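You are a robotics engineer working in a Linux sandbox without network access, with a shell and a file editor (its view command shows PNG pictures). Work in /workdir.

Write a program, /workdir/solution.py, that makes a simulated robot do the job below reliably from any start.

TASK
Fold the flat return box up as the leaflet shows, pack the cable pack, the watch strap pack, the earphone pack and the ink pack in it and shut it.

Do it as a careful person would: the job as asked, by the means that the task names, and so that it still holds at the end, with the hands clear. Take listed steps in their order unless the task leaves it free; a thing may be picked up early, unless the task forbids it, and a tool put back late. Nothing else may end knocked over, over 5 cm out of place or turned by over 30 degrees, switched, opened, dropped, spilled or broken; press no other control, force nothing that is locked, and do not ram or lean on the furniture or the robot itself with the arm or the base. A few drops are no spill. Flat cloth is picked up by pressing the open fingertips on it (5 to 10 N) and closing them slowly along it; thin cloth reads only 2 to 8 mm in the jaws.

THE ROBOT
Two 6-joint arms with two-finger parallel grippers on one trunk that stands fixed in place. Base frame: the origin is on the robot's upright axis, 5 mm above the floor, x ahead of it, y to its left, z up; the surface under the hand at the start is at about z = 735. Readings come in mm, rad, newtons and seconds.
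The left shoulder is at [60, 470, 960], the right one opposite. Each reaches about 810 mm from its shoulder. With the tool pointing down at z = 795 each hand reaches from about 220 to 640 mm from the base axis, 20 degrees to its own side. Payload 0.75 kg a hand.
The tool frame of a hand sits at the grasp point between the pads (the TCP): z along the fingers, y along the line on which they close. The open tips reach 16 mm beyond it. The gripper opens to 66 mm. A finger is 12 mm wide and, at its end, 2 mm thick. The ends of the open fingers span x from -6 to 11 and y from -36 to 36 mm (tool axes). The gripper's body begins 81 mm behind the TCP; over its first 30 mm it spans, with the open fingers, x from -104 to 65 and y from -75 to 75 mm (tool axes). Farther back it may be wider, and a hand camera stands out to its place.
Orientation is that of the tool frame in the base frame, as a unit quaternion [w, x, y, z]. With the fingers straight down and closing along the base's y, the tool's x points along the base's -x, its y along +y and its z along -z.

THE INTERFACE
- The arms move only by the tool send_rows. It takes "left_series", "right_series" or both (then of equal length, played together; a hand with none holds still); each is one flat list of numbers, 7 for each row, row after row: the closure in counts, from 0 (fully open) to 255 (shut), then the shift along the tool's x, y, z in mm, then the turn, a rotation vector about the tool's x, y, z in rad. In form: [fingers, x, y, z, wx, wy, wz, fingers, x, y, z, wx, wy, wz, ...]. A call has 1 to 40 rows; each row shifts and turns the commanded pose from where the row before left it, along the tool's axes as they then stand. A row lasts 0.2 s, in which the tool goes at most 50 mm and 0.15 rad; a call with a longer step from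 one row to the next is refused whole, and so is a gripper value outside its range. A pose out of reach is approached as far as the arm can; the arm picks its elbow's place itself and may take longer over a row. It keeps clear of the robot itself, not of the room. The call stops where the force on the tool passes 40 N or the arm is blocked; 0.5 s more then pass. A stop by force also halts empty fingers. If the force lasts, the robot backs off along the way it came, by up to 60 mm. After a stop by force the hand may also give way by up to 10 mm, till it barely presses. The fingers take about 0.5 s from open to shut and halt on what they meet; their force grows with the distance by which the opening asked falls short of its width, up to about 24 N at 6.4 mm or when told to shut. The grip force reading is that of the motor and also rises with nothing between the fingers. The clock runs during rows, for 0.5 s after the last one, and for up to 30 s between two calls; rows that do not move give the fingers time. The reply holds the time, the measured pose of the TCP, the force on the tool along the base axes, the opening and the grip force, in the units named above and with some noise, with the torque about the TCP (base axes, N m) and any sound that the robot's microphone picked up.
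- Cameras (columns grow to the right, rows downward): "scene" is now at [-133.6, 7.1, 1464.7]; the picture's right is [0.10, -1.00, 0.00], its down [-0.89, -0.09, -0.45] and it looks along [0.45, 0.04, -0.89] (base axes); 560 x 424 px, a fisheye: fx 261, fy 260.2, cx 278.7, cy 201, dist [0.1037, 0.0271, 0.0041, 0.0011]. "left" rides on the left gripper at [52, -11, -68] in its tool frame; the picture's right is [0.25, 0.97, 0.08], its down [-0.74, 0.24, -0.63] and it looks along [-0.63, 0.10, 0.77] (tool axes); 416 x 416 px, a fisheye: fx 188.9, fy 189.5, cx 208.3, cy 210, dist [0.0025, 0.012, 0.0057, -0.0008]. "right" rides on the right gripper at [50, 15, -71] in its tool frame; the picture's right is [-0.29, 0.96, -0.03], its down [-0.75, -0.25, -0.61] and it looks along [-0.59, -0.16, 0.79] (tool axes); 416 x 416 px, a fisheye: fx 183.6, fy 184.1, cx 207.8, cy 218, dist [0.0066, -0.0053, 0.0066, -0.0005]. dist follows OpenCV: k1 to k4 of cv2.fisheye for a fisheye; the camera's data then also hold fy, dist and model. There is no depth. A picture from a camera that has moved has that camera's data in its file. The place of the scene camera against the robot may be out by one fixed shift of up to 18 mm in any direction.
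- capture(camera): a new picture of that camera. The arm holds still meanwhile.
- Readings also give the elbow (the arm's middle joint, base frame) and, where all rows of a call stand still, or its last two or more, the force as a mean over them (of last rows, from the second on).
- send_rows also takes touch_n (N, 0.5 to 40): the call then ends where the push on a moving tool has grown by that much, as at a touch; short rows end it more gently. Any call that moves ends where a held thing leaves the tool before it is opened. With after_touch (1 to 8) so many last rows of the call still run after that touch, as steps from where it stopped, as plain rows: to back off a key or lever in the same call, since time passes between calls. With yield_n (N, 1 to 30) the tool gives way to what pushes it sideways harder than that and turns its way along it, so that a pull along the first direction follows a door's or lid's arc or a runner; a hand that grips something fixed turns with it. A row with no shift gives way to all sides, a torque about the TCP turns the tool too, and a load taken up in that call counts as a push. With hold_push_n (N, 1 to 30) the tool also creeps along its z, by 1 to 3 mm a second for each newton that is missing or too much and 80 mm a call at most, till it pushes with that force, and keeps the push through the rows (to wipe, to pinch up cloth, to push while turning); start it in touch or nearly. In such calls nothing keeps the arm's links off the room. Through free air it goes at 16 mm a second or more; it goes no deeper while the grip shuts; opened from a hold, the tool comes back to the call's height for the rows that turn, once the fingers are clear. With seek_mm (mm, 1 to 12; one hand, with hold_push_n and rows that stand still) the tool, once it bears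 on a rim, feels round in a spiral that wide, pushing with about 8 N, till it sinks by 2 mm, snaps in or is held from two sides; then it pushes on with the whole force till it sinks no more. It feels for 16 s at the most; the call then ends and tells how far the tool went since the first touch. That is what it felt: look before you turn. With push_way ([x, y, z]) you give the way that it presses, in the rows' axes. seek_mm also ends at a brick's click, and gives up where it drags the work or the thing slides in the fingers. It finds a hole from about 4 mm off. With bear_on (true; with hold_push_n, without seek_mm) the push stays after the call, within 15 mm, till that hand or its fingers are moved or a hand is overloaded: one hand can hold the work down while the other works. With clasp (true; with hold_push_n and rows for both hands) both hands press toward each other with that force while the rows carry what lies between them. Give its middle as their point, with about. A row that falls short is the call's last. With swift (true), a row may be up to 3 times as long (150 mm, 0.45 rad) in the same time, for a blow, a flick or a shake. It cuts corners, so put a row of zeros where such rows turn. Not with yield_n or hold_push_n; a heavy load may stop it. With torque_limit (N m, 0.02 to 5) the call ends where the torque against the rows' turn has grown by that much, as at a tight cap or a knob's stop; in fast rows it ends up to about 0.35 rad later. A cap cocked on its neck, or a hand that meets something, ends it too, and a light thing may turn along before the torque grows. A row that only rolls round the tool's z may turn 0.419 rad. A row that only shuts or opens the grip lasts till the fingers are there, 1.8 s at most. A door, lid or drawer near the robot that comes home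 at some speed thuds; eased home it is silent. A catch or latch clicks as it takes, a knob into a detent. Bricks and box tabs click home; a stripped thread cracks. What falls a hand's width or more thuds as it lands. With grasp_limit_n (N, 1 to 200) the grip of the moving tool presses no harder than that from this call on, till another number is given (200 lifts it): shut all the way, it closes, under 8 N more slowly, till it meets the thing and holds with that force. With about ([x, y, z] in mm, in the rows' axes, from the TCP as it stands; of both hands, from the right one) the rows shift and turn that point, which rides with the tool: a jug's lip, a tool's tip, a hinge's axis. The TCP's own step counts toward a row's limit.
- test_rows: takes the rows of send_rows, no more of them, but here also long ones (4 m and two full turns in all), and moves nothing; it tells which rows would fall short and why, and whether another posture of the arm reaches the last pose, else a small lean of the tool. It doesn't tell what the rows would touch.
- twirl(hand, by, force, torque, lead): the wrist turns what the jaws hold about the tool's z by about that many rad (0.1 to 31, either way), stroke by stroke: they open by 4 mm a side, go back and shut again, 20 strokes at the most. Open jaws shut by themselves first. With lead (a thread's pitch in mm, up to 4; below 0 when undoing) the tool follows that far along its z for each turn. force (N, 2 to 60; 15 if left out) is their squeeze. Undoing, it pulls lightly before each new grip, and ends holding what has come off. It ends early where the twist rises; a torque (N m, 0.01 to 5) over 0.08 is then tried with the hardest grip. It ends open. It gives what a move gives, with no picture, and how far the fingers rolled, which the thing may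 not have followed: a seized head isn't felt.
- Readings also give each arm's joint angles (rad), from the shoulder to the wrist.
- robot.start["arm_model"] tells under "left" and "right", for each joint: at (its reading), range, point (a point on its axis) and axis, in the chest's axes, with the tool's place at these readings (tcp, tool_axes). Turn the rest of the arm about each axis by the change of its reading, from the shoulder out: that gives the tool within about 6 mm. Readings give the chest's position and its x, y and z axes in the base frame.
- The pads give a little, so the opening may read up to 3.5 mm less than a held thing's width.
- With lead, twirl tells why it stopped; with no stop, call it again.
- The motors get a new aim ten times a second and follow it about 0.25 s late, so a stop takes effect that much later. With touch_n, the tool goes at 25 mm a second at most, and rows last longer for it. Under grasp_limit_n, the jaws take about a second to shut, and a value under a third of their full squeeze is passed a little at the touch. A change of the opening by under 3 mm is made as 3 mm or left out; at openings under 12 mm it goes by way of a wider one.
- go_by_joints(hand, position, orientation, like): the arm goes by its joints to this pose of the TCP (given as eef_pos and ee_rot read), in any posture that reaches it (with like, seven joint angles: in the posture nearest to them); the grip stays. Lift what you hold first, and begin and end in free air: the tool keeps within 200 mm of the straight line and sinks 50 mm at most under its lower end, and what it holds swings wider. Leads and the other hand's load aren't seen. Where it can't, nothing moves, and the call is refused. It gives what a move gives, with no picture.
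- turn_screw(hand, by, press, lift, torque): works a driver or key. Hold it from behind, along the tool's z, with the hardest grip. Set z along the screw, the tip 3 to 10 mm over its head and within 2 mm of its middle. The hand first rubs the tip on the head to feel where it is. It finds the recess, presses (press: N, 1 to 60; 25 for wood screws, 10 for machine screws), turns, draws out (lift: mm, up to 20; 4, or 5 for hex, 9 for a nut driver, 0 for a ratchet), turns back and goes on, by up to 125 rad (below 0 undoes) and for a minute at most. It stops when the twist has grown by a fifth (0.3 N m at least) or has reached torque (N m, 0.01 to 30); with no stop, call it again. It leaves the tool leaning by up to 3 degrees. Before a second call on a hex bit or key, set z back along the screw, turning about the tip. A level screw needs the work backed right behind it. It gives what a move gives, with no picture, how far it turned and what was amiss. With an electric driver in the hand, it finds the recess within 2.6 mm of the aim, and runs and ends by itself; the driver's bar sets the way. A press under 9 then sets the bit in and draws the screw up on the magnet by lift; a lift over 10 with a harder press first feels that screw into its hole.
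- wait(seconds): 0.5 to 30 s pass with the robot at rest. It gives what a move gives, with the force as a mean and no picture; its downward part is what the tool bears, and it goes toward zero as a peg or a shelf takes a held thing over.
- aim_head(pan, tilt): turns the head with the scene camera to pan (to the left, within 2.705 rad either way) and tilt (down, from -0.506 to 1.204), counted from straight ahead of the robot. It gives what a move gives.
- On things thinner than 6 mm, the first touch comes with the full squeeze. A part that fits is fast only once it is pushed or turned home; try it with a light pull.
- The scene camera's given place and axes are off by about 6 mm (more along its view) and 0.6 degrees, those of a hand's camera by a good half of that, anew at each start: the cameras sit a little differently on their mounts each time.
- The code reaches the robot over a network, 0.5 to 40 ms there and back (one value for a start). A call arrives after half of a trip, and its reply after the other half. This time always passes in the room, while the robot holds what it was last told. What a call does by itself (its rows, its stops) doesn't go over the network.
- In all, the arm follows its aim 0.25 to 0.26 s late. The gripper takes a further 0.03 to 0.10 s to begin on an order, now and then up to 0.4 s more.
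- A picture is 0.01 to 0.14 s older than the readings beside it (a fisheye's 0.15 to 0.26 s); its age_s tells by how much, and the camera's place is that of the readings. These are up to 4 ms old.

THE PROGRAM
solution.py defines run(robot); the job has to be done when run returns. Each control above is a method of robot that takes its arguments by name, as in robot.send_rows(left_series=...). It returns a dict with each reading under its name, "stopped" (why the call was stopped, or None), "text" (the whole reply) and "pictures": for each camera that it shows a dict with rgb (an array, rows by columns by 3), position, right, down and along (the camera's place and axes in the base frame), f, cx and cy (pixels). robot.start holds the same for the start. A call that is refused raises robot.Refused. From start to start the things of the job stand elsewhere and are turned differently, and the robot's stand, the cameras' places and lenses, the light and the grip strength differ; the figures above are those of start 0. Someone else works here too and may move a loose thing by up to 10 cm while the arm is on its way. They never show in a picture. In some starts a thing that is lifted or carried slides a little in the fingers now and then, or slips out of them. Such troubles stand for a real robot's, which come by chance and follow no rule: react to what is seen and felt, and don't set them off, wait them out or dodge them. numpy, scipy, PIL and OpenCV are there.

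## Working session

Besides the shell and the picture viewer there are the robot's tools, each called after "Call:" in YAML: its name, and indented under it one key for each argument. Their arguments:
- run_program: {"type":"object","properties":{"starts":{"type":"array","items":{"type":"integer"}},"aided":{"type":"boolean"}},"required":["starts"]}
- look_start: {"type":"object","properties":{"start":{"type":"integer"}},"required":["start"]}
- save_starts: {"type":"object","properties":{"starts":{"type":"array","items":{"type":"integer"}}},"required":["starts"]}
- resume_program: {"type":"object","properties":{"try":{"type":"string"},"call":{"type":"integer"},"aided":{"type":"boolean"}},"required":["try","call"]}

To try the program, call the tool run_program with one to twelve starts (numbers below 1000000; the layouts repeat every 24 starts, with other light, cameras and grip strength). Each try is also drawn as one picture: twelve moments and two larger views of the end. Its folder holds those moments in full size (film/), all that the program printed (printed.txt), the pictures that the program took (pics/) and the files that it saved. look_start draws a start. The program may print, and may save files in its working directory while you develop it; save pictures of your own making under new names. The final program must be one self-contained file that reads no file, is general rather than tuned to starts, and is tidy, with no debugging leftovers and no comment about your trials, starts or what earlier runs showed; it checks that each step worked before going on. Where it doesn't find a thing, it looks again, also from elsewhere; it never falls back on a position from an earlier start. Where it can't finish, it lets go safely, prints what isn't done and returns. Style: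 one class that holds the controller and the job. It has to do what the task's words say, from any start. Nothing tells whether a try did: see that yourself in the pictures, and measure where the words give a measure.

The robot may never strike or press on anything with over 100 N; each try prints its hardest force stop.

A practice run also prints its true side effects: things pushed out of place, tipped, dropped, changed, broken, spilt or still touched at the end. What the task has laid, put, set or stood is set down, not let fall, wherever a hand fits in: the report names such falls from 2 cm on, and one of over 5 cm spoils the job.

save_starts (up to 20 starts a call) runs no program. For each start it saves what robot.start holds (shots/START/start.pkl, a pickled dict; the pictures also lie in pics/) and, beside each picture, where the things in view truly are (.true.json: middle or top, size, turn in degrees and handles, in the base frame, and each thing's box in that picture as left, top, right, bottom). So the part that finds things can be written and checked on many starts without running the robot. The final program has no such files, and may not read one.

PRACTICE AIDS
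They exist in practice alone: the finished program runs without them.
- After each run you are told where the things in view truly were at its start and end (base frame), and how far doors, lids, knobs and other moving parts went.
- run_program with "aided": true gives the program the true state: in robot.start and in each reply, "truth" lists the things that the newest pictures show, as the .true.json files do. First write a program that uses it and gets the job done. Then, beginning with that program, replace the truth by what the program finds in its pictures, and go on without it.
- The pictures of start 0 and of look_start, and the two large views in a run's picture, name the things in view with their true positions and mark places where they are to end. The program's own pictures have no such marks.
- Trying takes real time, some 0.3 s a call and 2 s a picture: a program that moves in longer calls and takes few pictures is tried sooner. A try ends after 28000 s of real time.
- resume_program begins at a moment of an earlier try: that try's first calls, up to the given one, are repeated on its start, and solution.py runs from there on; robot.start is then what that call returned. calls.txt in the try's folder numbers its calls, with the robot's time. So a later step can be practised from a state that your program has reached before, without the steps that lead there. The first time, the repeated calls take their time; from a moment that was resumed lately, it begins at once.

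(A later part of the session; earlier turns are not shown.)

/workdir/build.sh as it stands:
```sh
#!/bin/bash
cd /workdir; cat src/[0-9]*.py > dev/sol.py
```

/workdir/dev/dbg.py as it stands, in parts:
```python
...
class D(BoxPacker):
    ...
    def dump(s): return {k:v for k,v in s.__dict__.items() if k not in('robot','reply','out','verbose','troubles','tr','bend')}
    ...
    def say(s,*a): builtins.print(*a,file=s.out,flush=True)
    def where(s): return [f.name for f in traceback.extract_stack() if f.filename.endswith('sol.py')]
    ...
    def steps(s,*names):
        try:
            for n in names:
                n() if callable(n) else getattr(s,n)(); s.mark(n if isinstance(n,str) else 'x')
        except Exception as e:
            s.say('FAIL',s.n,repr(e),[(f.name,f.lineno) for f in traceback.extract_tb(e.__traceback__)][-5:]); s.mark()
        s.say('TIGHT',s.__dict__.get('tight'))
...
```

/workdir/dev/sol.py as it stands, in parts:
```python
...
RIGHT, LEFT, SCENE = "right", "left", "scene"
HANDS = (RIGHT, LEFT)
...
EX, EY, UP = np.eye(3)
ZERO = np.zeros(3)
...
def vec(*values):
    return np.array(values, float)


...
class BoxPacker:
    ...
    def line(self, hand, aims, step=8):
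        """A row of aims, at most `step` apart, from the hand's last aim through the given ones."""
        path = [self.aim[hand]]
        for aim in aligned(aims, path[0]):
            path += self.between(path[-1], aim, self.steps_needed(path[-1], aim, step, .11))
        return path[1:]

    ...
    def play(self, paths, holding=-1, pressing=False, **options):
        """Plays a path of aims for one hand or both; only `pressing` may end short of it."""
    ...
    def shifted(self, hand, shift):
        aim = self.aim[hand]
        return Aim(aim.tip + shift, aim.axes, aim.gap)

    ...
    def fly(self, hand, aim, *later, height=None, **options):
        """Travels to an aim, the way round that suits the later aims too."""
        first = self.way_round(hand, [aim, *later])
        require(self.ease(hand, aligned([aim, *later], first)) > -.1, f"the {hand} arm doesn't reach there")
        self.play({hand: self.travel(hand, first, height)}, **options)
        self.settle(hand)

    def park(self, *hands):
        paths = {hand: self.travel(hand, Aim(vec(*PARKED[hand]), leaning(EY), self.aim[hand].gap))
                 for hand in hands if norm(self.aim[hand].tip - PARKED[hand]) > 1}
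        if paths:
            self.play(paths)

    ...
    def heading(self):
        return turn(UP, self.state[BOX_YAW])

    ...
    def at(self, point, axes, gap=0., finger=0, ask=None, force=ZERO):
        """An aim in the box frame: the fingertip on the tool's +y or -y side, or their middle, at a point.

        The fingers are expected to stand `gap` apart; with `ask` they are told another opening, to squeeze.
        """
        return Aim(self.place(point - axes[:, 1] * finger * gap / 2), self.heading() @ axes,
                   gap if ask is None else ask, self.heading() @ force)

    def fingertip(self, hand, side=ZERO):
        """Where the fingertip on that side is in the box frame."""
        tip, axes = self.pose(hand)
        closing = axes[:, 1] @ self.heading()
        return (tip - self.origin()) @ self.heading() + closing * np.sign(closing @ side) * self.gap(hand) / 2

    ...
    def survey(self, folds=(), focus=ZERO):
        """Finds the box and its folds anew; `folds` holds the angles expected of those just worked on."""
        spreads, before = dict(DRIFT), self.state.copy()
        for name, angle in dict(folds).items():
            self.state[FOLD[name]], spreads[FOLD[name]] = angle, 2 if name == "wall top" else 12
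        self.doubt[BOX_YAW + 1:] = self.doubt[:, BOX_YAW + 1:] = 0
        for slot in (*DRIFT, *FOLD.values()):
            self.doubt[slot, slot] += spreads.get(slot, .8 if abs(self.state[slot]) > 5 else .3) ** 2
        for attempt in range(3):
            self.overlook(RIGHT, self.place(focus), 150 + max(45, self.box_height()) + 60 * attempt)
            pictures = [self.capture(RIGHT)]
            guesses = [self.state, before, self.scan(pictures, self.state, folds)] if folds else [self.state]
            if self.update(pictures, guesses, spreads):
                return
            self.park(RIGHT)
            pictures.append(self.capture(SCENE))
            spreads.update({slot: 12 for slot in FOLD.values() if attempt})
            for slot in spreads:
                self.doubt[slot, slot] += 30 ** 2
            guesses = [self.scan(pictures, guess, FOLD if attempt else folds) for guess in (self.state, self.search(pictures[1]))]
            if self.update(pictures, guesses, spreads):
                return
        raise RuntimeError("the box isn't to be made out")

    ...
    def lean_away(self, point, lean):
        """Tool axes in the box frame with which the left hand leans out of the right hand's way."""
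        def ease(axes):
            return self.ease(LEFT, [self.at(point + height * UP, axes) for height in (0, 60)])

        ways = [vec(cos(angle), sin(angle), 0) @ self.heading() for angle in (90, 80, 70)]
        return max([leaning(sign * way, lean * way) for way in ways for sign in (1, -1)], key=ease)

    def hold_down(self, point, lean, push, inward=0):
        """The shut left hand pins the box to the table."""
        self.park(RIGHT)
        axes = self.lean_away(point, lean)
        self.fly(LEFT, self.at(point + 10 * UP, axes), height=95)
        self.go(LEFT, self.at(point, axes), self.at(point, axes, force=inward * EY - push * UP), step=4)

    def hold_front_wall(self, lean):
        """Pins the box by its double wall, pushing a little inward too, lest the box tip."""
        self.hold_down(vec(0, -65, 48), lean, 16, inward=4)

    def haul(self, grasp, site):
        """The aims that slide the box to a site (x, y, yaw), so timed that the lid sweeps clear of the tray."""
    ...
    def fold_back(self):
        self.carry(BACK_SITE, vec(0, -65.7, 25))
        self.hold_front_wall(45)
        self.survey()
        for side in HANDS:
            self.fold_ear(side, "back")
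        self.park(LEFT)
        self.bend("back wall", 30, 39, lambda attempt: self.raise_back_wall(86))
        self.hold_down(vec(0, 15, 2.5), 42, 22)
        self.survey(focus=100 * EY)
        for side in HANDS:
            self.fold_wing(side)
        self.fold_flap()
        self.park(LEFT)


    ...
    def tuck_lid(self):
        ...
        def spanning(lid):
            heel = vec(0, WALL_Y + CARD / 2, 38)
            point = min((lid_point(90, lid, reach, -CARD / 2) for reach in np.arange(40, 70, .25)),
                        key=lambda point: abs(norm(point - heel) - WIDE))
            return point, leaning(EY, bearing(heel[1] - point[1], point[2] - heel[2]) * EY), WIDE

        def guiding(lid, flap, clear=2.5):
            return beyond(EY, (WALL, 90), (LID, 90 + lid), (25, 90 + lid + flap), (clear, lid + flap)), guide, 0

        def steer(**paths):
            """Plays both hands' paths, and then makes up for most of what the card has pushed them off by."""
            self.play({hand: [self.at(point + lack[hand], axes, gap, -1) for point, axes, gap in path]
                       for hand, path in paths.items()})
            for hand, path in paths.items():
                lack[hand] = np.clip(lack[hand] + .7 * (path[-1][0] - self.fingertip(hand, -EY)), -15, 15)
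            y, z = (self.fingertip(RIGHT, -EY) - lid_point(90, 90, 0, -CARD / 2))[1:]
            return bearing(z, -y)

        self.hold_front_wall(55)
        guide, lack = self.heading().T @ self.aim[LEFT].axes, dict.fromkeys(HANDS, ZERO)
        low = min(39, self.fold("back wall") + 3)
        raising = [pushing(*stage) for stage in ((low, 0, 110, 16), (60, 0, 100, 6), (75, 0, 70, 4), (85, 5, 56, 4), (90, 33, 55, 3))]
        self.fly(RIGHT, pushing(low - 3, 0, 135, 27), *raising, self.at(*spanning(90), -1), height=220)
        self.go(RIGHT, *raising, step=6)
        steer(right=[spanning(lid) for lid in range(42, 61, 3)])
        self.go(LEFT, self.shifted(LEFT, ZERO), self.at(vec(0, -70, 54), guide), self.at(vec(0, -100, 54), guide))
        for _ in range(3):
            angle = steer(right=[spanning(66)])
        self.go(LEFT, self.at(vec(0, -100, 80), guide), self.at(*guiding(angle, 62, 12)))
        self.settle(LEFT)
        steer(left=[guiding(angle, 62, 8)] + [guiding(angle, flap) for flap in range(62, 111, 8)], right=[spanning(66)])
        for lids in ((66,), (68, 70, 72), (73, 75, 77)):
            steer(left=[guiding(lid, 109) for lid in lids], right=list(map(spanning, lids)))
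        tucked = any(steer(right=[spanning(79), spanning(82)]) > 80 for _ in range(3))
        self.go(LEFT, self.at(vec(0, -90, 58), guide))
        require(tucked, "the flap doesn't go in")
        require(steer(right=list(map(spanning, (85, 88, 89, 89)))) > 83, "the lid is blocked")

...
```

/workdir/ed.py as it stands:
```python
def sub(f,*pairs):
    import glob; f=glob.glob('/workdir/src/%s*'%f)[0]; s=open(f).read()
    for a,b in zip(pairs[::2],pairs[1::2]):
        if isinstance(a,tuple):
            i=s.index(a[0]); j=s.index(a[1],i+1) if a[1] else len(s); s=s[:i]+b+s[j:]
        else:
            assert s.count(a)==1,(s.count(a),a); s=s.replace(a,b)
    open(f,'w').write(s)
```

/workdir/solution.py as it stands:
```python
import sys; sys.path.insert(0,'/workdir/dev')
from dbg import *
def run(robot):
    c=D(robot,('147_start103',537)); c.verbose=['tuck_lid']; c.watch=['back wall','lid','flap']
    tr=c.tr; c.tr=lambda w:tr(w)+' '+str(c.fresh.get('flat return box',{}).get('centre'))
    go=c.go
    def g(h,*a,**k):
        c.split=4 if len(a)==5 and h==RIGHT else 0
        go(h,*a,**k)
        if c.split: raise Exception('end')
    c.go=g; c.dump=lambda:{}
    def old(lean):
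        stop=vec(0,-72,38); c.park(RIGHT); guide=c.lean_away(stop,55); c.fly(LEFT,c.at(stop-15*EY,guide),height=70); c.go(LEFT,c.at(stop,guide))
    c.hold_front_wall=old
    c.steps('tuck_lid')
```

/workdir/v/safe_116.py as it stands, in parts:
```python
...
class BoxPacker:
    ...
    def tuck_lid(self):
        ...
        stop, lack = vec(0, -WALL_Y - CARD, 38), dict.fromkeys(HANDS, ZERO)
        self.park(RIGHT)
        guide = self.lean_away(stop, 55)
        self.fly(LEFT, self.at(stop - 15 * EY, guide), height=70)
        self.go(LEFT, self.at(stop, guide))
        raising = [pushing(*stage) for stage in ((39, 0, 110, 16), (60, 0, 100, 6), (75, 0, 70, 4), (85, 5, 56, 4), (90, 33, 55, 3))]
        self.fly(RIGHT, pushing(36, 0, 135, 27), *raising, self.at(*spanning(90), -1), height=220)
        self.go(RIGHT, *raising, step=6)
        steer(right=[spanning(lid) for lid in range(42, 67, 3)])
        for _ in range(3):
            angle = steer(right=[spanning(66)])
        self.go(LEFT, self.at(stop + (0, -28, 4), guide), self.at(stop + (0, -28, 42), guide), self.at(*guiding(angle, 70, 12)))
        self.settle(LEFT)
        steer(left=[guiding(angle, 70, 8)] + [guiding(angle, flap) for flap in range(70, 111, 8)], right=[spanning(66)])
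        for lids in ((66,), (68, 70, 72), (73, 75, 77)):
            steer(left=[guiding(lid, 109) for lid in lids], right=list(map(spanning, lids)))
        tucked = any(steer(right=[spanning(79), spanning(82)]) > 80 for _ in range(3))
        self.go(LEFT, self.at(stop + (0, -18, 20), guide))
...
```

```bash
cd /workdir && for r in 151 152; do echo == $r; sed 's/\.0\b//g; s/\([0-9]\)\.\([] ]\)/\1\2/g; s/,//g' runs/${r}_start103/out.txt | tr -s ' ' | cut -c1-150 | head -40; done; ls runs/152_start103 runs/152_start103/film | head -60
```

```text
== 151
 >> 535 send right hand out of reach approached as far as the arm can: row 2 (row 2: the arm is stretched; short by 7 mm and 0 rad)
 BAD 539 survey 57/35
541 1082s [ 319 -138 -170] e -3 1 1 216/57 wt=84(77)
 542 send l [ -2.4 -89.6 33.1] e [-2 -3 -5] g 0 25 F [ 2 -4 3] bw39 lid? flap58 [322 -139 745]
 545 send l [ -1.4 -73.9 35.8] e [-1 -2 -2] g 0 25 F [ 1 -4 2] bw39 lid? flap58 [322 -139 745]
 546 send r [ 6.7 249.6 52.7] e [ 7 -0 -6] g 65.8 0 F [ 2 -1 2] bw? lid0 flap58 [322 -139 745]
 549 send r [ 4.2 233 56.8] e [ 4 -1 -2] g 65.8 0 F [-3 2 -3] bw? lid0 flap58 [322 -139 745]
 550 send r [ 4.4 217.3 57.7] e [ 4 -1 -2] g 65.8 0 F [-2 1 -2] bw39 lid0 flap58 [322 -139 745]
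 551 send r [ 3.6 202.1 67.5] e [ 4 -2 -2] g 65.5 0 F [-3 1 -4] bw43 lid0 flap58 [322 -137 745]
 552 send r [ 4.1 188.7 77.6] e [ 4 -1 -3] g 65.5 0 F [-2 2 -3] bw48 lid1 flap58 [322 -137 745]
 553 send r [ 3.7 175 87.7] e [ 4 -0 -3] g 65.5 0 F [-3 1 -2] bw53 lid2 flap58 [322 -137 745]
 554 send r [ 3.8 159.6 91.7] e [ 4 -1 -4] g 65.5 0 F [-1 2 2] bw58 lid2 flap58 [322 -137 745]
 555 send r [ 3.5 144.2 87.7] e [ 3 1 -3] g 65.5 0 F [-1 1 2] bw63 lid3 flap58 [322 -136 745]
 556 send r [ 3.6 127.4 83 ] e [ 4 0 -3] g 65.5 0 F [-0 1 2] bw69 lid4 flap58 [322 -136 745]
 557 send r [ 4.2 112.2 78.2] e [ 4 1 -3] g 65.5 0 F [-1 1 2] bw76 lid4 flap58 [322 -136 745]
 558 send r [-0.6 96.5 73.1] e [-1 1 -2] g 65.5 0 F [2 2 1] bw76 lid4 flap? [323 -142 759]
 559 send r [-0.9 81.6 69.7] e [-1 1 -2] g 65.5 0 F [2 1 2] bw46 lid1 flap? [323 -145 797]
 560 send r [-7.6 76.3 67 ] e [-8 11 -2] g 65.2 0 F [3 8 5] bw46 lid1 flap? [330 -139 794]
 561 send r [-9.7 75.9 65.7] e [-10 15 -2] g 65.2 0 F [ 3 13 5] bw46 lid1 flap? [331 -138 793]
 >> 562 send stopped in row 9 (right hand): the arm was blocked (hand on something outside)
 562 send r [-33.3 88.2 63.4] e [-33 46 8] g 65.5 0 F [-0 0 0] bw46 lid1 flap? [346 -134 787]
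lid: a hand ran into something
 BAD 567 survey 33/106
569 1129s [ 349 -97 -176] e 1 -3 -0 280/33 wt=84(76) iw=95(102) bw=23(37) lid=-2(-0) flap=65(58)
 570 send l [ 0.8 -85.4 42.5] e [1 2 4] g 0 26 F [ 2 -2 2] bw37 lid-0 flap58 [348 -94 763]
 572 send l [ 0.5 -72.6 37.7] e [ 0 -1 -0] g 0 25 F [ 2 -4 2] bw37 lid-0 flap58 [348 -94 763]
 573 send r [ -3.6 262.2 28.2] e [-4 -2 9] g 63.3 0 F [ 8 4 24] bw? lid-0 flap58 [348 -94 763]
 576 send r [ -3.4 260.8 28.3] e [-3 11 5] g 64.1 0 F [ 2 11 18] bw? lid-0 flap58 [348 -94 763]
 577 send r [ -5.3 252.1 28.4] e [-5 18 1] g 65.2 0 F [ 0 13 11] bw? lid-0 flap58 [348 -95 763]
 578 send r [ 5.6 220.6 33.2] e [ 6 -2 -7] g 65.5 0 F [-3 1 -4] bw44 lid1 flap58 [348 -94 763]
 579 send r [ 5.3 208.8 45 ] e [ 5 -2 -7] g 65.5 0 F [-4 1 -3] bw50 lid1 flap58 [348 -94 763]
 580 send r [ 5.4 197.1 56.6] e [ 5 -1 -8] g 65.5 0 F [-3 1 -3] bw55 lid2 flap58 [348 -94 763]
 581 send r [ 5.5 186.6 68.6] e [ 5 1 -8] g 65.5 0 F [-2 1 -2] bw58 lid3 flap58 [348 -95 765]
 582 send r [ 5.4 174.2 81.6] e [ 5 0 -7] g 65.5 0 F [-3 0 -3] bw58 lid3 flap58 [348 -96 768]
 583 send r [ 3.8 159.3 87.2] e [ 4 -1 -8] g 65.5 0 F [2 1 0] bw58 lid3 flap58 [349 -97 772]
 584 send r [ 1.5 143.9 84.1] e [ 1 0 -7] g 65.5 0 F [ 2 -0 2] bw58 lid3 flap58 [349 -97 774]
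 585 send r [ 1.8 128.2 78.5] e [ 2 1 -8] g 65.5 0 F [2 2 1] bw64 lid3 flap58 [349 -97 775]
 586 send r [ 1.4 112.1 73.3] e [ 1 1 -8] g 65.5 0 F [2 1 2] bw72 lid3 flap? [349 -97 776]
 587 send r [ 0.4 97.6 67.8] e [ 0 2 -8] g 65.5 0 F [3 3 2] bw73 lid0 flap? [349 -97 785]
 588 send r [-1.1 85.1 63.4] e [-1 4 -9] g 65.5 0 F [2 4 2] bw90 lid0 flap? [350 -97 783]
== 152
 >> 535 send right hand out of reach approached as far as the arm can: row 2 (row 2: the arm is stretched; short by 7 mm and 0 rad)
539 1078s [ 319 -132 -170] e -3 6 1 108/2 wt=84(77)
 540 send r [ 43.6 335.3 205.8] e [ 5 -1 -8] g 65.8 0 F [-3 1 1] bw39 lid0 flap58 [322 -139 745]
 541 send l [ -2.2 -67.7 52.6] e [-2 -3 -5] g 0 25 F [ 1 -4 2] bw39 lid? flap58 [322 -139 745]
 544 send l [ 3.5 -75.2 29.3] e [ 4 -10 -19] g 0 24 F [0 2 9] bw39 lid? flap58 [322 -139 745]
 545 send r [ 6.8 249.9 52.3] e [ 7 0 -6] g 65.8 0 F [ 2 -0 2] bw? lid0 flap58 [322 -139 745]
 548 send r [ 3.7 208.4 63.9] e [ 4 -1 -3] g 65.5 0 F [-2 2 -3] bw42 lid0 flap58 [322 -137 745]
 549 send r [ 4.5 170.6 90.6] e [ 4 0 -3] g 65.5 0 F [-2 2 -2] bw55 lid2 flap58 [321 -132 745]
 550 send r [ 4.2 128.7 82.7] e [ 4 2 -4] g 65.5 0 F [-0 1 2] bw68 lid4 flap58 [319 -131 745]
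 551 send r [ 0.3 88.2 70.9] e [ 0 2 -2] g 65.5 0 F [2 2 2] bw71 lid1 flap? [322 -138 772]
 552 send r [-3.5 72.3 66.2] e [-4 12 -1] g 65.5 0 F [ 5 12 9] bw91 lid1 flap? [324 -135 771]
 553 send r [-23.9 81.1 58.2] e [-24 37 0] g 63.8 0 F [ 1 23 7] bw92 lid1 flap? [337 -126 762]
 >> 554 send stopped in row 7 (left hand): the arm was blocked (hand on something outside)
lid: a hand ran into something
558 1116s [ 338 -119 -170] e -1 -3 0 153/0 wt=84(76) bw=40(42) lid=3 flap=95(58)
 559 send r [ 60 341.9 212.6] e [ 4 -5 -1] g 65.8 0 F [-4 1 1] bw42 lid-0 flap58 [338 -116 745]
 560 send l [ 4.1 -63.2 62 ] e [4 2 4] g 0 25 F [ 2 -3 1] bw42 lid-0 flap58 [338 -116 745]
 563 send l [ 0.3 -65.8 48.3] e [ 0 -1 0] g 0 26 F [-4 6 18] bw42 lid-0 flap58 [338 -116 746]
 564 send r [ -4.8 246.3 63.2] e [-5 -3 5] g 65.8 0 F [ 2 -1 1] bw? lid-0 flap58 [338 -116 746]
 567 send r [ 0 207.5 68 ] e [ 0 -2 1] g 65.8 0 F [-3 1 -3] bw42 lid-0 flap58 [337 -116 746]
 568 send r [ 0.8 170.2 95.6] e [ 1 -0 2] g 65.5 0 F [-4 1 -2] bw55 lid1 flap58 [337 -115 746]
 569 send r [ 0.7 128 87 ] e [1 1 1] g 65.5 0 F [-1 1 2] bw68 lid2 flap58 [337 -115 746]
 570 send r [-3 87.5 75.4] e [-3 2 2] g 65.5 0 F [3 1 2] bw87 lid4 flap58 [337 -115 746]
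 571 send r [-4.5 65.5 70.6] e [-4 5 3] g 65.5 0 F [3 4 3] bw91 lid20 flap? [337 -115 747]
 572 send r [-5.5 49.4 61.2] e [-6 5 3] g 65.5 0 F [-0 3 -1] bw91 lid52 flap58 [337 -115 747]
 573 send l [ 2.6 -99.1 55.3] e [3 1 1] g 0 25 F [-3 4 -4] bw85 lid37 flap58 [332 -80 750]
 574 send r [-1.9 40.1 59 ] e [-6 1 6] g 65.8 0 F [-2 1 0] bw90 lid40 flap58 [331 -80 750]
 575 send r [ 2.1 42.8 54.4] e [-3 3 4] g 65.8 0 F [-2 -0 4] bw90 lid41 flap58 [331 -80 749]
 576 send r [ 2.1 42.9 54.5] e [-2 3 4] g 65.5 0 F [3 2 1] bw91 lid41 flap58 [332 -80 750]
 577 send l [ -1.1 -80.3 91.7] e [-1 -5 -0] g 0 26 F [ 2 -7 2] bw91 lid65 flap58 [336 -80 771]
 580 send r [-11.1 61.1 54 ] e [-14 22 2] g 64.1 0 F [ 2 15 6] bw91 lid63 flap69 [352 -108 755]
 580 send l [-15.3 -61.7 65.8] e [-15 -10 -7] g 0 27 F [ 3 -22 3] bw91 lid63 flap69 [352 -108 755]
 581 send r [-11.2 61.4 54.9] e [-23 34 2] g 63.8 0 F [-2 19 4] bw92 lid62 flap69 [352 -109 756]
 581 send l [-14.6 -60.9 67.3] e [-25 -15 -12] g 0 26 F [ -5 -12 -5] bw92 lid62 flap69 [352 -109 756]
lid: a hand is held back
 BAD 586 survey 0/156
 BAD 588 survey 42/133
 BAD 590 survey 0/107
 BAD 592 survey 0/332
 BAD 594 survey 0/123
runs/152_start103:
calls.txt
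film
film.png
out.txt
p0539_right.jpg
p0558_right.jpg
p0586_right.jpg
p0588_right.jpg
p0588_scene.jpg
p0590_right.jpg
p0592_right.jpg
p0592_scene.jpg
p0594_right.jpg
p0596_right.jpg
p0596_scene.jpg
pics
printed.txt
solution.py
state_539.pkl
state_558.pkl
state_596.pkl
u0539.pkl
u0558.pkl
u0586.pkl
u0588.pkl
u0590.pkl
u0592.pkl
u0594.pkl
u0596.pkl

runs/152_start103/film:
00_1071s.png
01_1071s.png
02_1131s.png
03_1131s.png
04_1171s.png
05_1171s.png
06_1179s.png
07_1179s.png
08_1189s.png
09_1189s.png
10_1189s.png
11_1189s.png
```

```bash
cd /workdir && cat > /tmp/e.py <<'EOF'
from ed import sub
sub(3,'''    def hold_front_wall(self, lean):
        """Pins the box by its double wall, pushing a little inward too, lest the box tip."""
        self.hold_down(vec(0, -65, 48), lean, 16, inward=4)

''','',
'self.hold_front_wall(45)','self.hold_down(vec(0, -65.7, 48), 45, 16, inward=2.5)')
sub(4,'''        self.hold_front_wall(55)
        guide, lack = self.heading().T @ self.aim[LEFT].axes, dict.fromkeys(HANDS, ZERO)
''','''        self.park(RIGHT)
        stop = vec(0, -72, 38)
        guide, lack = self.lean_away(stop, 55), dict.fromkeys(HANDS, ZERO)
        self.fly(LEFT, self.at(stop - 15 * EY, guide), height=70)
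        self.go(LEFT, self.at(stop, guide))
''',
'''        steer(right=[spanning(lid) for lid in range(42, 61, 3)])
        self.go(LEFT, self.shifted(LEFT, ZERO), self.at(vec(0, -70, 54), guide), self.at(vec(0, -100, 54), guide))
''','''        steer(right=[spanning(lid) for lid in range(42, 67, 3)])
''',
'''        self.go(LEFT, self.at(vec(0, -100, 80), guide), self.at(*guiding(angle, 62, 12)))
''','''        self.go(LEFT, *[self.at(vec(0, -100, z), guide) for z in (42, 80)], self.at(*guiding(angle, 62, 12)))
''')
EOF
python /tmp/e.py 2>&1 || PYTHONPATH=. python /tmp/e.py; ./build.sh; diff <(sed -n '/def tuck_lid/,/def press_shut/p' dev/sol.py) <(git show HEAD:dev/sol.py 2>/dev/null | sed -n '/def tuck_lid/,/def press_shut/p') | head -5
cat > full.py <<'EOF'
import sys; sys.path.insert(0,'/workdir/dev')
from dbg import *
def run(robot):
    c=D(robot); c.verbose=['pinch_up']; c.watch=['left side','right side','inner wall']
    go=c.go
    def g(h,*a,**k):
        if len(a)==5 and h==RIGHT and 'tuck_lid' in c.where():
            path=c.line(h,a,6); zs=[]
            for i in range(0,len(path),5):
                c.play({h:path[i:i+5]}); zs.append(c.fresh.get('flat return box',{}).get('centre',[0,0,0])[2])
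            c.say('tip: z',zs)
        else: go(h,*a,**k)
        if h==LEFT and 'hold_down' in c.where() and 'fly' not in c.where() and c.fingertip(h)[1]<-40: c.say('hold: at',c.fingertip(h))
    c.go=g; dump=c.dump; c.dump=lambda:{k:v for k,v in dump().items() if k not in('go','dump')}
    c.steps('prepare','fold_sides','fold_front','fold_back','pack_all','shut','finish')
EOF
cp full.py solution.py
```

```text
1,46d0
<     def tuck_lid(self):
<         """The right hand spans back wall and lid and lowers the lid, while the left guides the flap in."""
<         def pushing(wall, lid, reach, clear):
<             return self.at(lid_point(wall, lid, reach, -clear), leaning(EY, 55 * EY), WIDE, -1)
```

Call:
run_program:
  starts: [160,161,162,163,164,165,166,167,168,169,170,171]
  aided: true

```text
start 160: the program ran to its end; ended at 1152 s after 562 calls; force stops 0; side effects: none; picture: runs/154_start160/film.png
truly, at the start (base frame, mm): flat return box middle [325.0, -155.0, 741.0], turned -66.0 degrees; cable pack middle [446.0, 211.0, 752.0], turned 65.0 degrees; flat return box inside top [327.0, -154.0, 743.0], turned -66.0 degrees; watch strap pack middle [439.0, 134.0, 753.0], turned 157.0 degrees; earphone pack middle [327.0, 240.0, 753.0], turned -124.0 degrees; ink pack middle [314.0, 148.0, 753.0], turned -179.0 degrees; goods tray middle [378.0, 179.0, 746.0], turned -94.0 degrees; flat return box left side middle [281.0, -55.0, 741.0], turned to 0.0 degrees (shut 90.0, open 0.0); flat return box back wall middle [409.0, -118.0, 741.0], turned to -0.0 degrees (shut 90.0, open 0.0); flat return box left back ear middle [365.0, -18.0, 741.0], turned to 0.0 degrees (shut 90.0, open 0.0); flat return box front wall middle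 [241.0, -191.0, 741.0], turned to -0.0 degrees (shut 90.0, open 0.0); flat return box left front ear middle [195.0, -92.0, 741.0], turned to -0.0 degrees (shut 90.0, open 0.0); flat return box lid middle [489.0, -83.0, 741.0], turned to -0.0 degrees (shut 90.0, open 0.0); flat return box left lid wing middle [452.0, 8.0, 741.0], turned to 0.0 degrees (shut 90.0, open 0.0); flat return box wall top middle [217.0, -202.0, 741.0], turned to -0.0 degrees (shut 90.0, open 0.0); flat return box right side middle [369.0, -255.0, 741.0], turned to 0.0 degrees (shut 90.0, open 0.0)
truly, at the end (base frame, mm): flat return box middle [428.0, -304.0, 741.0], turned -123.0 degrees; cable pack middle [476.0, -281.0, 751.0], turned 149.0 degrees; flat return box inside top [430.0, -304.0, 743.0], turned -123.0 degrees; earphone pack middle [429.0, -359.0, 752.0], turned -33.0 degrees; ink pack middle [431.0, -252.0, 752.0], turned -31.0 degrees; flat return box right lid wing middle [389.0, -374.0, 770.0], turned to 94.7 degrees (shut 90.0, open 0.0); flat return box right side middle [382.0, -377.0, 764.0], turned to 89.6 degrees (shut 90.0, open 0.0); flat return box right back ear middle [451.0, -391.0, 764.0], turned to 89.4 degrees (shut 90.0, open 0.0); goods tray middle [378.0, 179.0, 746.0], turned -94.0 degrees; flat return box lid middle [434.0, -307.0, 786.0], turned to 92.7 degrees (shut 90.0, open 0.0); flat return box wall top middle [373.0, -268.0, 786.0], turned to 90.3 degrees (shut 90.0, open 0.0); flat return box lid flap middle [379.0, -272.0, 769.0], turned to 85.6 degrees (shut 90.0, open 0.0); flat return box back wall middle [488.0, -341.0, 764.0], turned to 87.2 degrees (shut 90.0, open 0.0); flat return box inner wall middle [376.0, -270.0, 764.0], turned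 to 90.0 degrees (shut 90.0, open 0.0); flat return box front wall middle [370.0, -266.0, 764.0], turned to 89.4 degrees (shut 90.0, open 0.0); flat return box left back ear middle [517.0, -287.0, 764.0], turned to 89.3 degrees (shut 90.0, open 0.0)
truly, parts that move: flat return box left side turns from 90 (shut) to 0 (open) degrees: 0 at the start, 0 to 147.1 on the way, 89.3 at the end; flat return box back wall turns from 90 (shut) to 0 (open) degrees: -0 at the start, -1.2 to 90.6 on the way, 87.2 at the end; flat return box left back ear turns from 90 (shut) to 0 (open) degrees: 0 at the start, -26.3 to 153.4 on the way, 89.3 at the end; flat return box front wall turns from 90 (shut) to 0 (open) degrees: -0 at the start, -0.1 to 90.7 on the way, 89.4 at the end; flat return box left front ear turns from 90 (shut) to 0 (open) degrees: -0 at the start, -25.8 to 152.9 on the way, 89.6 at the end; flat return box lid turns from 90 (shut) to 0 (open) degrees: -0 at the start, -1.3 to 92.8 on the way, 92.7 at the end; flat return box left lid wing turns from 90 (shut) to 0 (open) degrees: 0 at the start, 0 to 172 on the way, 93.3 at the end; flat return box wall top turns from 90 (shut) to 0 (open) degrees: -0 at the start, -0 to 90.6 on the way, 90.3 at the end

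start 161: the program ran to its end; ended at 1208 s after 571 calls; force stops 0; side effects: none; picture: runs/154_start161/film.png
truly, at the start (base frame, mm): flat return box middle [422.0, -370.0, 739.0], turned -152.0 degrees; cable pack middle [475.0, 38.0, 750.0], turned -2.0 degrees; flat return box inside top [423.0, -371.0, 740.0], turned -152.0 degrees; watch strap pack middle [485.0, -63.0, 750.0], turned -125.0 degrees; earphone pack middle [393.0, 16.0, 750.0], turned 73.0 degrees; ink pack middle [394.0, -73.0, 751.0], turned 9.0 degrees; goods tray middle [437.0, -23.0, 743.0], turned -86.0 degrees; flat return box front wall middle [379.0, -289.0, 739.0], turned to -0.0 degrees (shut 90.0, open 0.0); flat return box wall top middle [366.0, -266.0, 739.0], turned to -0.0 degrees (shut 90.0, open 0.0); flat return box left side middle [518.0, -318.0, 739.0], turned to 0.0 degrees (shut 90.0, open 0.0); flat return box back wall middle [466.0, -450.0, 739.0], turned to -0.0 degrees (shut 90.0, open 0.0); flat return box right side middle [326.0, -422.0, 739.0], turned to 0.0 degrees (shut 90.0, open 0.0); flat return box inner wall middle [354.0, -244.0, 739.0], turned to 0.0 degrees (shut 90.0, open 0.0); flat return box left front ear middle [473.0, -235.0, 739.0], turned to -0.0 degrees (shut 90.0, open 0.0); flat return box right front ear middle [282.0, -339.0, 739.0], turned to -0.0 degrees (shut 90.0, open 0.0); flat return box left back ear middle [562.0, -398.0, 739.0], turned to 0.0 degrees (shut 90.0, open 0.0)
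truly, at the end (base frame, mm): flat return box middle [435.0, -304.0, 739.0], turned -123.0 degrees; cable pack middle [483.0, -286.0, 749.0], turned 149.0 degrees; flat return box inside top [437.0, -305.0, 740.0], turned -123.0 degrees; earphone pack middle [431.0, -357.0, 749.0], turned 144.0 degrees; ink pack middle [436.0, -249.0, 750.0], turned 149.0 degrees; flat return box right lid wing middle [394.0, -374.0, 769.0], turned to 92.9 degrees (shut 90.0, open 0.0); flat return box right side middle [388.0, -377.0, 761.0], turned to 89.4 degrees (shut 90.0, open 0.0); flat return box right back ear middle [457.0, -391.0, 761.0], turned to 89.3 degrees (shut 90.0, open 0.0); flat return box lid middle [441.0, -308.0, 785.0], turned to 91.3 degrees (shut 90.0, open 0.0); flat return box wall top middle [380.0, -268.0, 784.0], turned to 89.2 degrees (shut 90.0, open 0.0); flat return box lid flap middle [387.0, -272.0, 769.0], turned to 87.8 degrees (shut 90.0, open 0.0); flat return box back wall middle [494.0, -342.0, 761.0], turned to 87.1 degrees (shut 90.0, open 0.0); flat return box inner wall middle [383.0, -270.0, 762.0], turned to 90.0 degrees (shut 90.0, open 0.0); flat return box front wall middle [377.0, -266.0, 761.0], turned to 89.3 degrees (shut 90.0, open 0.0); flat return box left back ear middle [524.0, -289.0, 761.0], turned to 89.3 degrees (shut 90.0, open 0.0); flat return box left lid wing middle [483.0, -239.0, 769.0], turned to 95.4 degrees (shut 90.0, open 0.0)
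truly, parts that move: flat return box front wall turns from 90 (shut) to 0 (open) degrees: -0 at the start, -0.2 to 90.6 on the way, 89.3 at the end; flat return box wall top turns from 90 (shut) to 0 (open) degrees: -0 at the start, -3.1 to 90.8 on the way, 89.2 at the end; flat return box left side turns from 90 (shut) to 0 (open) degrees: 0 at the start, 0 to 145.5 on the way, 89.4 at the end; flat return box back wall turns from 90 (shut) to 0 (open) degrees: -0 at the start, -0.8 to 90.6 on the way, 87.1 at the end; flat return box right side turns from 90 (shut) to 0 (open) degrees: 0 at the start, 0 to 148.3 on the way, 89.4 at the end; flat return box inner wall turns from 90 (shut) to 0 (open) degrees: 0 at the start, -0.1 to 128.2 on the way, 90 at the end; flat return box left front ear turns from 90 (shut) to 0 (open) degrees: -0 at the start, -26.4 to 152.5 on the way, 89.6 at the end; flat return box right front ear turns from 90 (shut) to 0 (open) degrees: -0 at the start, -35.4 to 153.3 on the way, 89.6 at the end

start 162: the program ran to its end; ended at 1261 s after 595 calls; force stops 1, the hardest at 40 N; side effects: none; picture: runs/154_start162/film.png
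truly, at the start (base frame, mm): flat return box middle [416.0, -359.0, 740.0], turned -138.0 degrees; cable pack middle [310.0, 57.0, 751.0], turned 139.0 degrees; flat return box inside top [417.0, -360.0, 741.0], turned -138.0 degrees; watch strap pack middle [291.0, -25.0, 751.0], turned -150.0 degrees; earphone pack middle [404.0, -61.0, 751.0], turned 86.0 degrees; ink pack middle [414.0, 27.0, 752.0], turned 113.0 degrees; goods tray middle [357.0, 3.0, 744.0], turned 77.0 degrees; flat return box right side middle [334.0, -431.0, 740.0], turned to 0.0 degrees (shut 90.0, open 0.0); flat return box front wall middle [355.0, -290.0, 740.0], turned to -0.0 degrees (shut 90.0, open 0.0); flat return box right front ear middle [272.0, -361.0, 740.0], turned to -0.0 degrees (shut 90.0, open 0.0); flat return box wall top middle [337.0, -271.0, 740.0], turned to -0.0 degrees (shut 90.0, open 0.0); flat return box inner wall middle [320.0, -252.0, 740.0], turned to 0.0 degrees (shut 90.0, open 0.0); flat return box back wall middle [477.0, -427.0, 740.0], turned to -0.0 degrees (shut 90.0, open 0.0); flat return box right back ear middle [395.0, -499.0, 740.0], turned to 0.0 degrees (shut 90.0, open 0.0); flat return box left front ear middle [434.0, -216.0, 740.0], turned to -0.0 degrees (shut 90.0, open 0.0); flat return box left side middle [497.0, -286.0, 740.0], turned to 0.0 degrees (shut 90.0, open 0.0)
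truly, at the end (base frame, mm): flat return box inside top [431.0, -310.0, 741.0], turned -123.0 degrees; ink pack middle [431.0, -258.0, 751.0], turned 149.0 degrees; flat return box right lid wing middle [389.0, -379.0, 770.0], turned to 95.7 degrees (shut 90.0, open 0.0); flat return box right side middle [382.0, -382.0, 762.0], turned to 89.2 degrees (shut 90.0, open 0.0); flat return box lid middle [436.0, -313.0, 786.0], turned to 91.4 degrees (shut 90.0, open 0.0); flat return box wall top middle [374.0, -273.0, 785.0], turned to 86.0 degrees (shut 90.0, open 0.0); flat return box lid flap middle [381.0, -278.0, 770.0], turned to 87.9 degrees (shut 90.0, open 0.0); flat return box inner wall middle [378.0, -275.0, 763.0], turned to 93.0 degrees (shut 90.0, open 0.0); flat return box front wall middle [372.0, -271.0, 762.0], turned to 89.4 degrees (shut 90.0, open 0.0); flat return box left side middle [477.0, -237.0, 762.0], turned to 89.4 degrees (shut 90.0, open 0.0); goods tray middle [361.0, 4.0, 744.0], turned 77.0 degrees; red t-shirt middle [670.0, 171.0, 775.0], its own corners (two of the hem, then the upper outer ends) [[603.0, 183.0, 744.0], [663.0, 171.0, 744.0], [696.0, 79.0, 749.0], [619.0, 238.0, 743.0]], the middle of its top edge [769.0, 138.0, 744.0], 18% lying open; returns basket middle [678.0, 162.0, 773.0], turned -95.0 degrees
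truly, parts that move: flat return box right side turns from 90 (shut) to 0 (open) degrees: 0 at the start, 0 to 146.8 on the way, 89.2 at the end; flat return box front wall turns from 90 (shut) to 0 (open) degrees: -0 at the start, -0.1 to 90.7 on the way, 89.4 at the end; flat return box right front ear turns from 90 (shut) to 0 (open) degrees: -0 at the start, -28.7 to 154.2 on the way, 89.6 at the end; flat return box wall top turns from 90 (shut) to 0 (open) degrees: -0 at the start, -3.1 to 87.9 on the way, 86 at the end; flat return box inner wall turns from 90 (shut) to 0 (open) degrees: 0 at the start, -0.1 to 128.3 on the way, 93 at the end; flat return box back wall turns from 90 (shut) to 0 (open) degrees: -0 at the start, -1 to 90.6 on the way, 87.1 at the end; flat return box right back ear turns from 90 (shut) to 0 (open) degrees: 0 at the start, -28.7 to 153.3 on the way, 89.3 at the end; flat return box left front ear turns from 90 (shut) to 0 (open) degrees: -0 at the start, -30.4 to 152.2 on the way, 89.6 at the end

start 163: the program ran to its end; ended at 1136 s after 556 calls; force stops 0; side effects: none; picture: runs/154_start163/film.png
truly, at the start (base frame, mm): flat return box middle [441.0, -174.0, 747.0], turned -164.0 degrees; cable pack middle [355.0, 133.0, 759.0], turned -89.0 degrees; flat return box inside top [442.0, -176.0, 749.0], turned -164.0 degrees; watch strap pack middle [432.0, 147.0, 759.0], turned -19.0 degrees; earphone pack middle [451.0, 266.0, 760.0], turned 45.0 degrees; ink pack middle [371.0, 285.0, 760.0], turned 154.0 degrees; flat return box right front ear middle [310.0, -114.0, 747.0], turned to -0.0 degrees (shut 90.0, open 0.0); flat return box front wall middle [416.0, -86.0, 747.0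], turned to -0.0 degrees (shut 90.0, open 0.0); flat return box wall top middle [408.0, -61.0, 747.0], turned to -0.0 degrees (shut 90.0, open 0.0); flat return box inner wall middle [401.0, -37.0, 747.0], turned to 0.0 degrees (shut 90.0, open 0.0); flat return box right side middle [336.0, -205.0, 747.0], turned to 0.0 degrees (shut 90.0, open 0.0); goods tray middle [403.0, 197.0, 752.0], turned 167.0 degrees; flat return box left front ear middle [520.0, -53.0, 747.0], turned to -0.0 degrees (shut 90.0, open 0.0); flat return box right back ear middle [362.0, -292.0, 747.0], turned to 0.0 degrees (shut 90.0, open 0.0); flat return box back wall middle [467.0, -262.0, 747.0], turned to -0.0 degrees (shut 90.0, open 0.0); flat return box left side middle [546.0, -144.0, 747.0], turned to 0.0 degrees (shut 90.0, open 0.0)
truly, at the end (base frame, mm): flat return box middle [328.0, -217.0, 747.0], turned -173.0 degrees; cable pack middle [372.0, -247.0, 768.0], turned -81.0 degrees; flat return box inside top [328.0, -219.0, 749.0], turned -173.0 degrees; watch strap pack middle [295.0, -197.0, 758.0], turned 98.0 degrees; earphone pack middle [451.0, 266.0, 760.0], turned 45.0 degrees; ink pack middle [371.0, 285.0, 760.0], turned 154.0 degrees; goods tray middle [403.0, 197.0, 752.0], turned 167.0 degrees; flat return box lid flap middle [360.0, -464.0, 778.0], turned to 61.3 degrees (shut 90.0, open 0.0); flat return box right lid wing middle [272.0, -406.0, 773.0], turned to 95.8 degrees (shut 90.0, open 0.0); flat return box lid middle [351.0, -394.0, 756.0], turned to -0.1 degrees (shut 90.0, open 0.0); flat return box left lid wing middle [433.0, -384.0, 773.0], turned to 89.1 degrees (shut 90.0, open 0.0); flat return box back wall middle [340.0, -308.0,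 749.0], turned to 4.7 degrees (shut 90.0, open 0.0); flat return box right back ear middle [276.0, -291.0, 770.0], turned to 88.1 degrees (shut 90.0, open 0.0); flat return box left back ear middle [397.0, -275.0, 770.0], turned to 88.2 degrees (shut 90.0, open 0.0); flat return box right side middle [242.0, -229.0, 770.0], turned to 89.8 degrees (shut 90.0, open 0.0); flat return box left side middle [414.0, -206.0, 770.0], turned to 89.8 degrees (shut 90.0, open 0.0)
truly, parts that move: flat return box right front ear turns from 90 (shut) to 0 (open) degrees: -0 at the start, -21.5 to 154.5 on the way, 89.6 at the end; flat return box front wall turns from 90 (shut) to 0 (open) degrees: -0 at the start, -0.1 to 90.6 on the way, 89.4 at the end; flat return box wall top turns from 90 (shut) to 0 (open) degrees: -0 at the start, -2.1 to 95.6 on the way, 93.2 at the end; flat return box inner wall turns from 90 (shut) to 0 (open) degrees: 0 at the start, 0 to 127.6 on the way, 85.8 at the end; flat return box right side turns from 90 (shut) to 0 (open) degrees: 0 at the start, 0 to 145.5 on the way, 89.8 at the end; flat return box left front ear turns from 90 (shut) to 0 (open) degrees: -0 at the start, -27.5 to 153 on the way, 89.6 at the end; flat return box right back ear turns from 90 (shut) to 0 (open) degrees: 0 at the start, -21.9 to 152.6 on the way, 88.1 at the end; flat return box back wall turns from 90 (shut) to 0 (open) degrees: -0 at the start, -4 to 81.8 on the way, 4.7 at the end

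start 164: the program ran to its end; ended at 1209 s after 582 calls; force stops 0; side effects: none; picture: runs/154_start164/film.png
truly, at the start (base frame, mm): flat return box middle [358.0, -400.0, 732.0], turned -163.0 degrees; cable pack middle [387.0, 53.0, 743.0], turned -94.0 degrees; flat return box inside top [359.0, -402.0, 734.0], turned -163.0 degrees; watch strap pack middle [454.0, 55.0, 743.0], turned 179.0 degrees; earphone pack middle [350.0, -51.0, 744.0], turned 62.0 degrees; ink pack middle [420.0, -100.0, 743.0], turned 18.0 degrees; goods tray middle [396.0, -20.0, 737.0], turned -14.0 degrees; flat return box right side middle [254.0, -432.0, 732.0], turned to 0.0 degrees (shut 90.0, open 0.0); flat return box right front ear middle [227.0, -342.0, 732.0], turned to -0.0 degrees (shut 90.0, open 0.0); flat return box front wall middle [332.0, -312.0, 732.0], turned to -0.0 degrees (shut 90.0, open 0.0); flat return box wall top middle [324.0, -288.0, 732.0], turned to -0.0 degrees (shut 90.0, open 0.0); flat return box inner wall middle [317.0, -263.0, 732.0], turned to 0.0 degrees (shut 90.0, open 0.0); flat return box right back ear middle [281.0, -519.0, 732.0], turned to 0.0 degrees (shut 90.0, open 0.0); flat return box back wall middle [385.0, -488.0, 732.0], turned to -0.0 degrees (shut 90.0, open 0.0); flat return box left side middle [463.0, -369.0, 732.0], turned to 0.0 degrees (shut 90.0, open 0.0); flat return box left front ear middle [435.0, -278.0, 732.0], turned to -0.0 degrees (shut 90.0, open 0.0)
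truly, at the end (base frame, mm): flat return box middle [428.0, -309.0, 732.0], turned -122.0 degrees; cable pack middle [472.0, -293.0, 743.0], turned -31.0 degrees; flat return box inside top [429.0, -310.0, 734.0], turned -122.0 degrees; ink pack middle [430.0, -255.0, 743.0], turned 151.0 degrees; flat return box right lid wing middle [388.0, -379.0, 761.0], turned to 94.8 degrees (shut 90.0, open 0.0); flat return box right side middle [382.0, -382.0, 755.0], turned to 89.3 degrees (shut 90.0, open 0.0); flat return box lid middle [434.0, -312.0, 778.0], turned to 92.2 degrees (shut 90.0, open 0.0); flat return box wall top middle [372.0, -273.0, 777.0], turned to 88.4 degrees (shut 90.0, open 0.0); flat return box lid flap middle [379.0, -278.0, 760.0], turned to 87.0 degrees (shut 90.0, open 0.0); flat return box back wall middle [487.0, -346.0, 755.0], turned to 87.2 degrees (shut 90.0, open 0.0); flat return box inner wall middle [375.0, -275.0, 755.0], turned to 90.9 degrees (shut 90.0, open 0.0); flat return box front wall middle [369.0, -271.0, 755.0], turned to 89.4 degrees (shut 90.0, open 0.0); flat return box left back ear middle [517.0, -292.0, 755.0], turned to 89.3 degrees (shut 90.0, open 0.0); flat return box left lid wing middle [474.0, -244.0, 761.0], turned to 100.7 degrees (shut 90.0, open 0.0); flat return box left side middle [475.0, -235.0, 755.0], turned to 89.3 degrees (shut 90.0, open 0.0); goods tray middle [401.0, -13.0, 737.0], turned -13.0 degrees
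truly, parts that move: flat return box right side turns from 90 (shut) to 0 (open) degrees: 0 at the start, 0 to 146.4 on the way, 89.3 at the end; flat return box right front ear turns from 90 (shut) to 0 (open) degrees: -0 at the start, -27.9 to 154 on the way, 89.6 at the end; flat return box front wall turns from 90 (shut) to 0 (open) degrees: -0 at the start, -0.1 to 90.7 on the way, 89.4 at the end; flat return box wall top turns from 90 (shut) to 0 (open) degrees: -0 at the start, -2.6 to 90.1 on the way, 88.4 at the end; flat return box inner wall turns from 90 (shut) to 0 (open) degrees: 0 at the start, -0.1 to 129.5 on the way, 90.9 at the end; flat return box right back ear turns from 90 (shut) to 0 (open) degrees: 0 at the start, -27.9 to 152.6 on the way, 89.3 at the end; flat return box back wall turns from 90 (shut) to 0 (open) degrees: -0 at the start, -0.8 to 90.6 on the way, 87.2 at the end; flat return box left side turns from 90 (shut) to 0 (open) degrees: 0 at the start, 0 to 146.5 on the way, 89.3 at the end

start 165: the program ran to its end; ended at 1185 s after 576 calls; force stops 0; side effects: none; picture: runs/154_start165/film.png
truly, at the start (base frame, mm): flat return box middle [418.0, -274.0, 743.0], turned 161.0 degrees; cable pack middle [472.0, 74.0, 755.0], turned -81.0 degrees; flat return box inside top [418.0, -276.0, 745.0], turned 161.0 degrees; watch strap pack middle [464.0, -9.0, 754.0], turned 164.0 degrees; earphone pack middle [342.0, 79.0, 755.0], turned 80.0 degrees; ink pack middle [369.0, 12.0, 754.0], turned -174.0 degrees; goods tray middle [417.0, 41.0, 747.0], turned -89.0 degrees; flat return box right side middle [315.0, -238.0, 743.0], turned to 0.0 degrees (shut 90.0, open 0.0); flat return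 box right back ear middle [285.0, -325.0, 743.0], turned to 0.0 degrees (shut 90.0, open 0.0); flat return box back wall middle [388.0, -361.0, 743.0], turned to -0.0 degrees (shut 90.0, open 0.0); flat return box right lid wing middle [265.0, -413.0, 743.0], turned to 0.0 degrees (shut 90.0, open 0.0); flat return box right front ear middle [346.0, -149.0, 743.0], turned to -0.0 degrees (shut 90.0, open 0.0); flat return box lid middle [359.0, -443.0, 743.0], turned to 0.0 degrees (shut 90.0, open 0.0); flat return box front wall middle [448.0, -188.0, 743.0], turned to -0.0 degrees (shut 90.0, open 0.0); flat return box wall top middle [457.0, -163.0, 743.0], turned to -0.0 degrees (shut 90.0, open 0.0); flat return box left side middle [521.0, -310.0, 743.0], turned to 0.0 degrees (shut 90.0, open 0.0)
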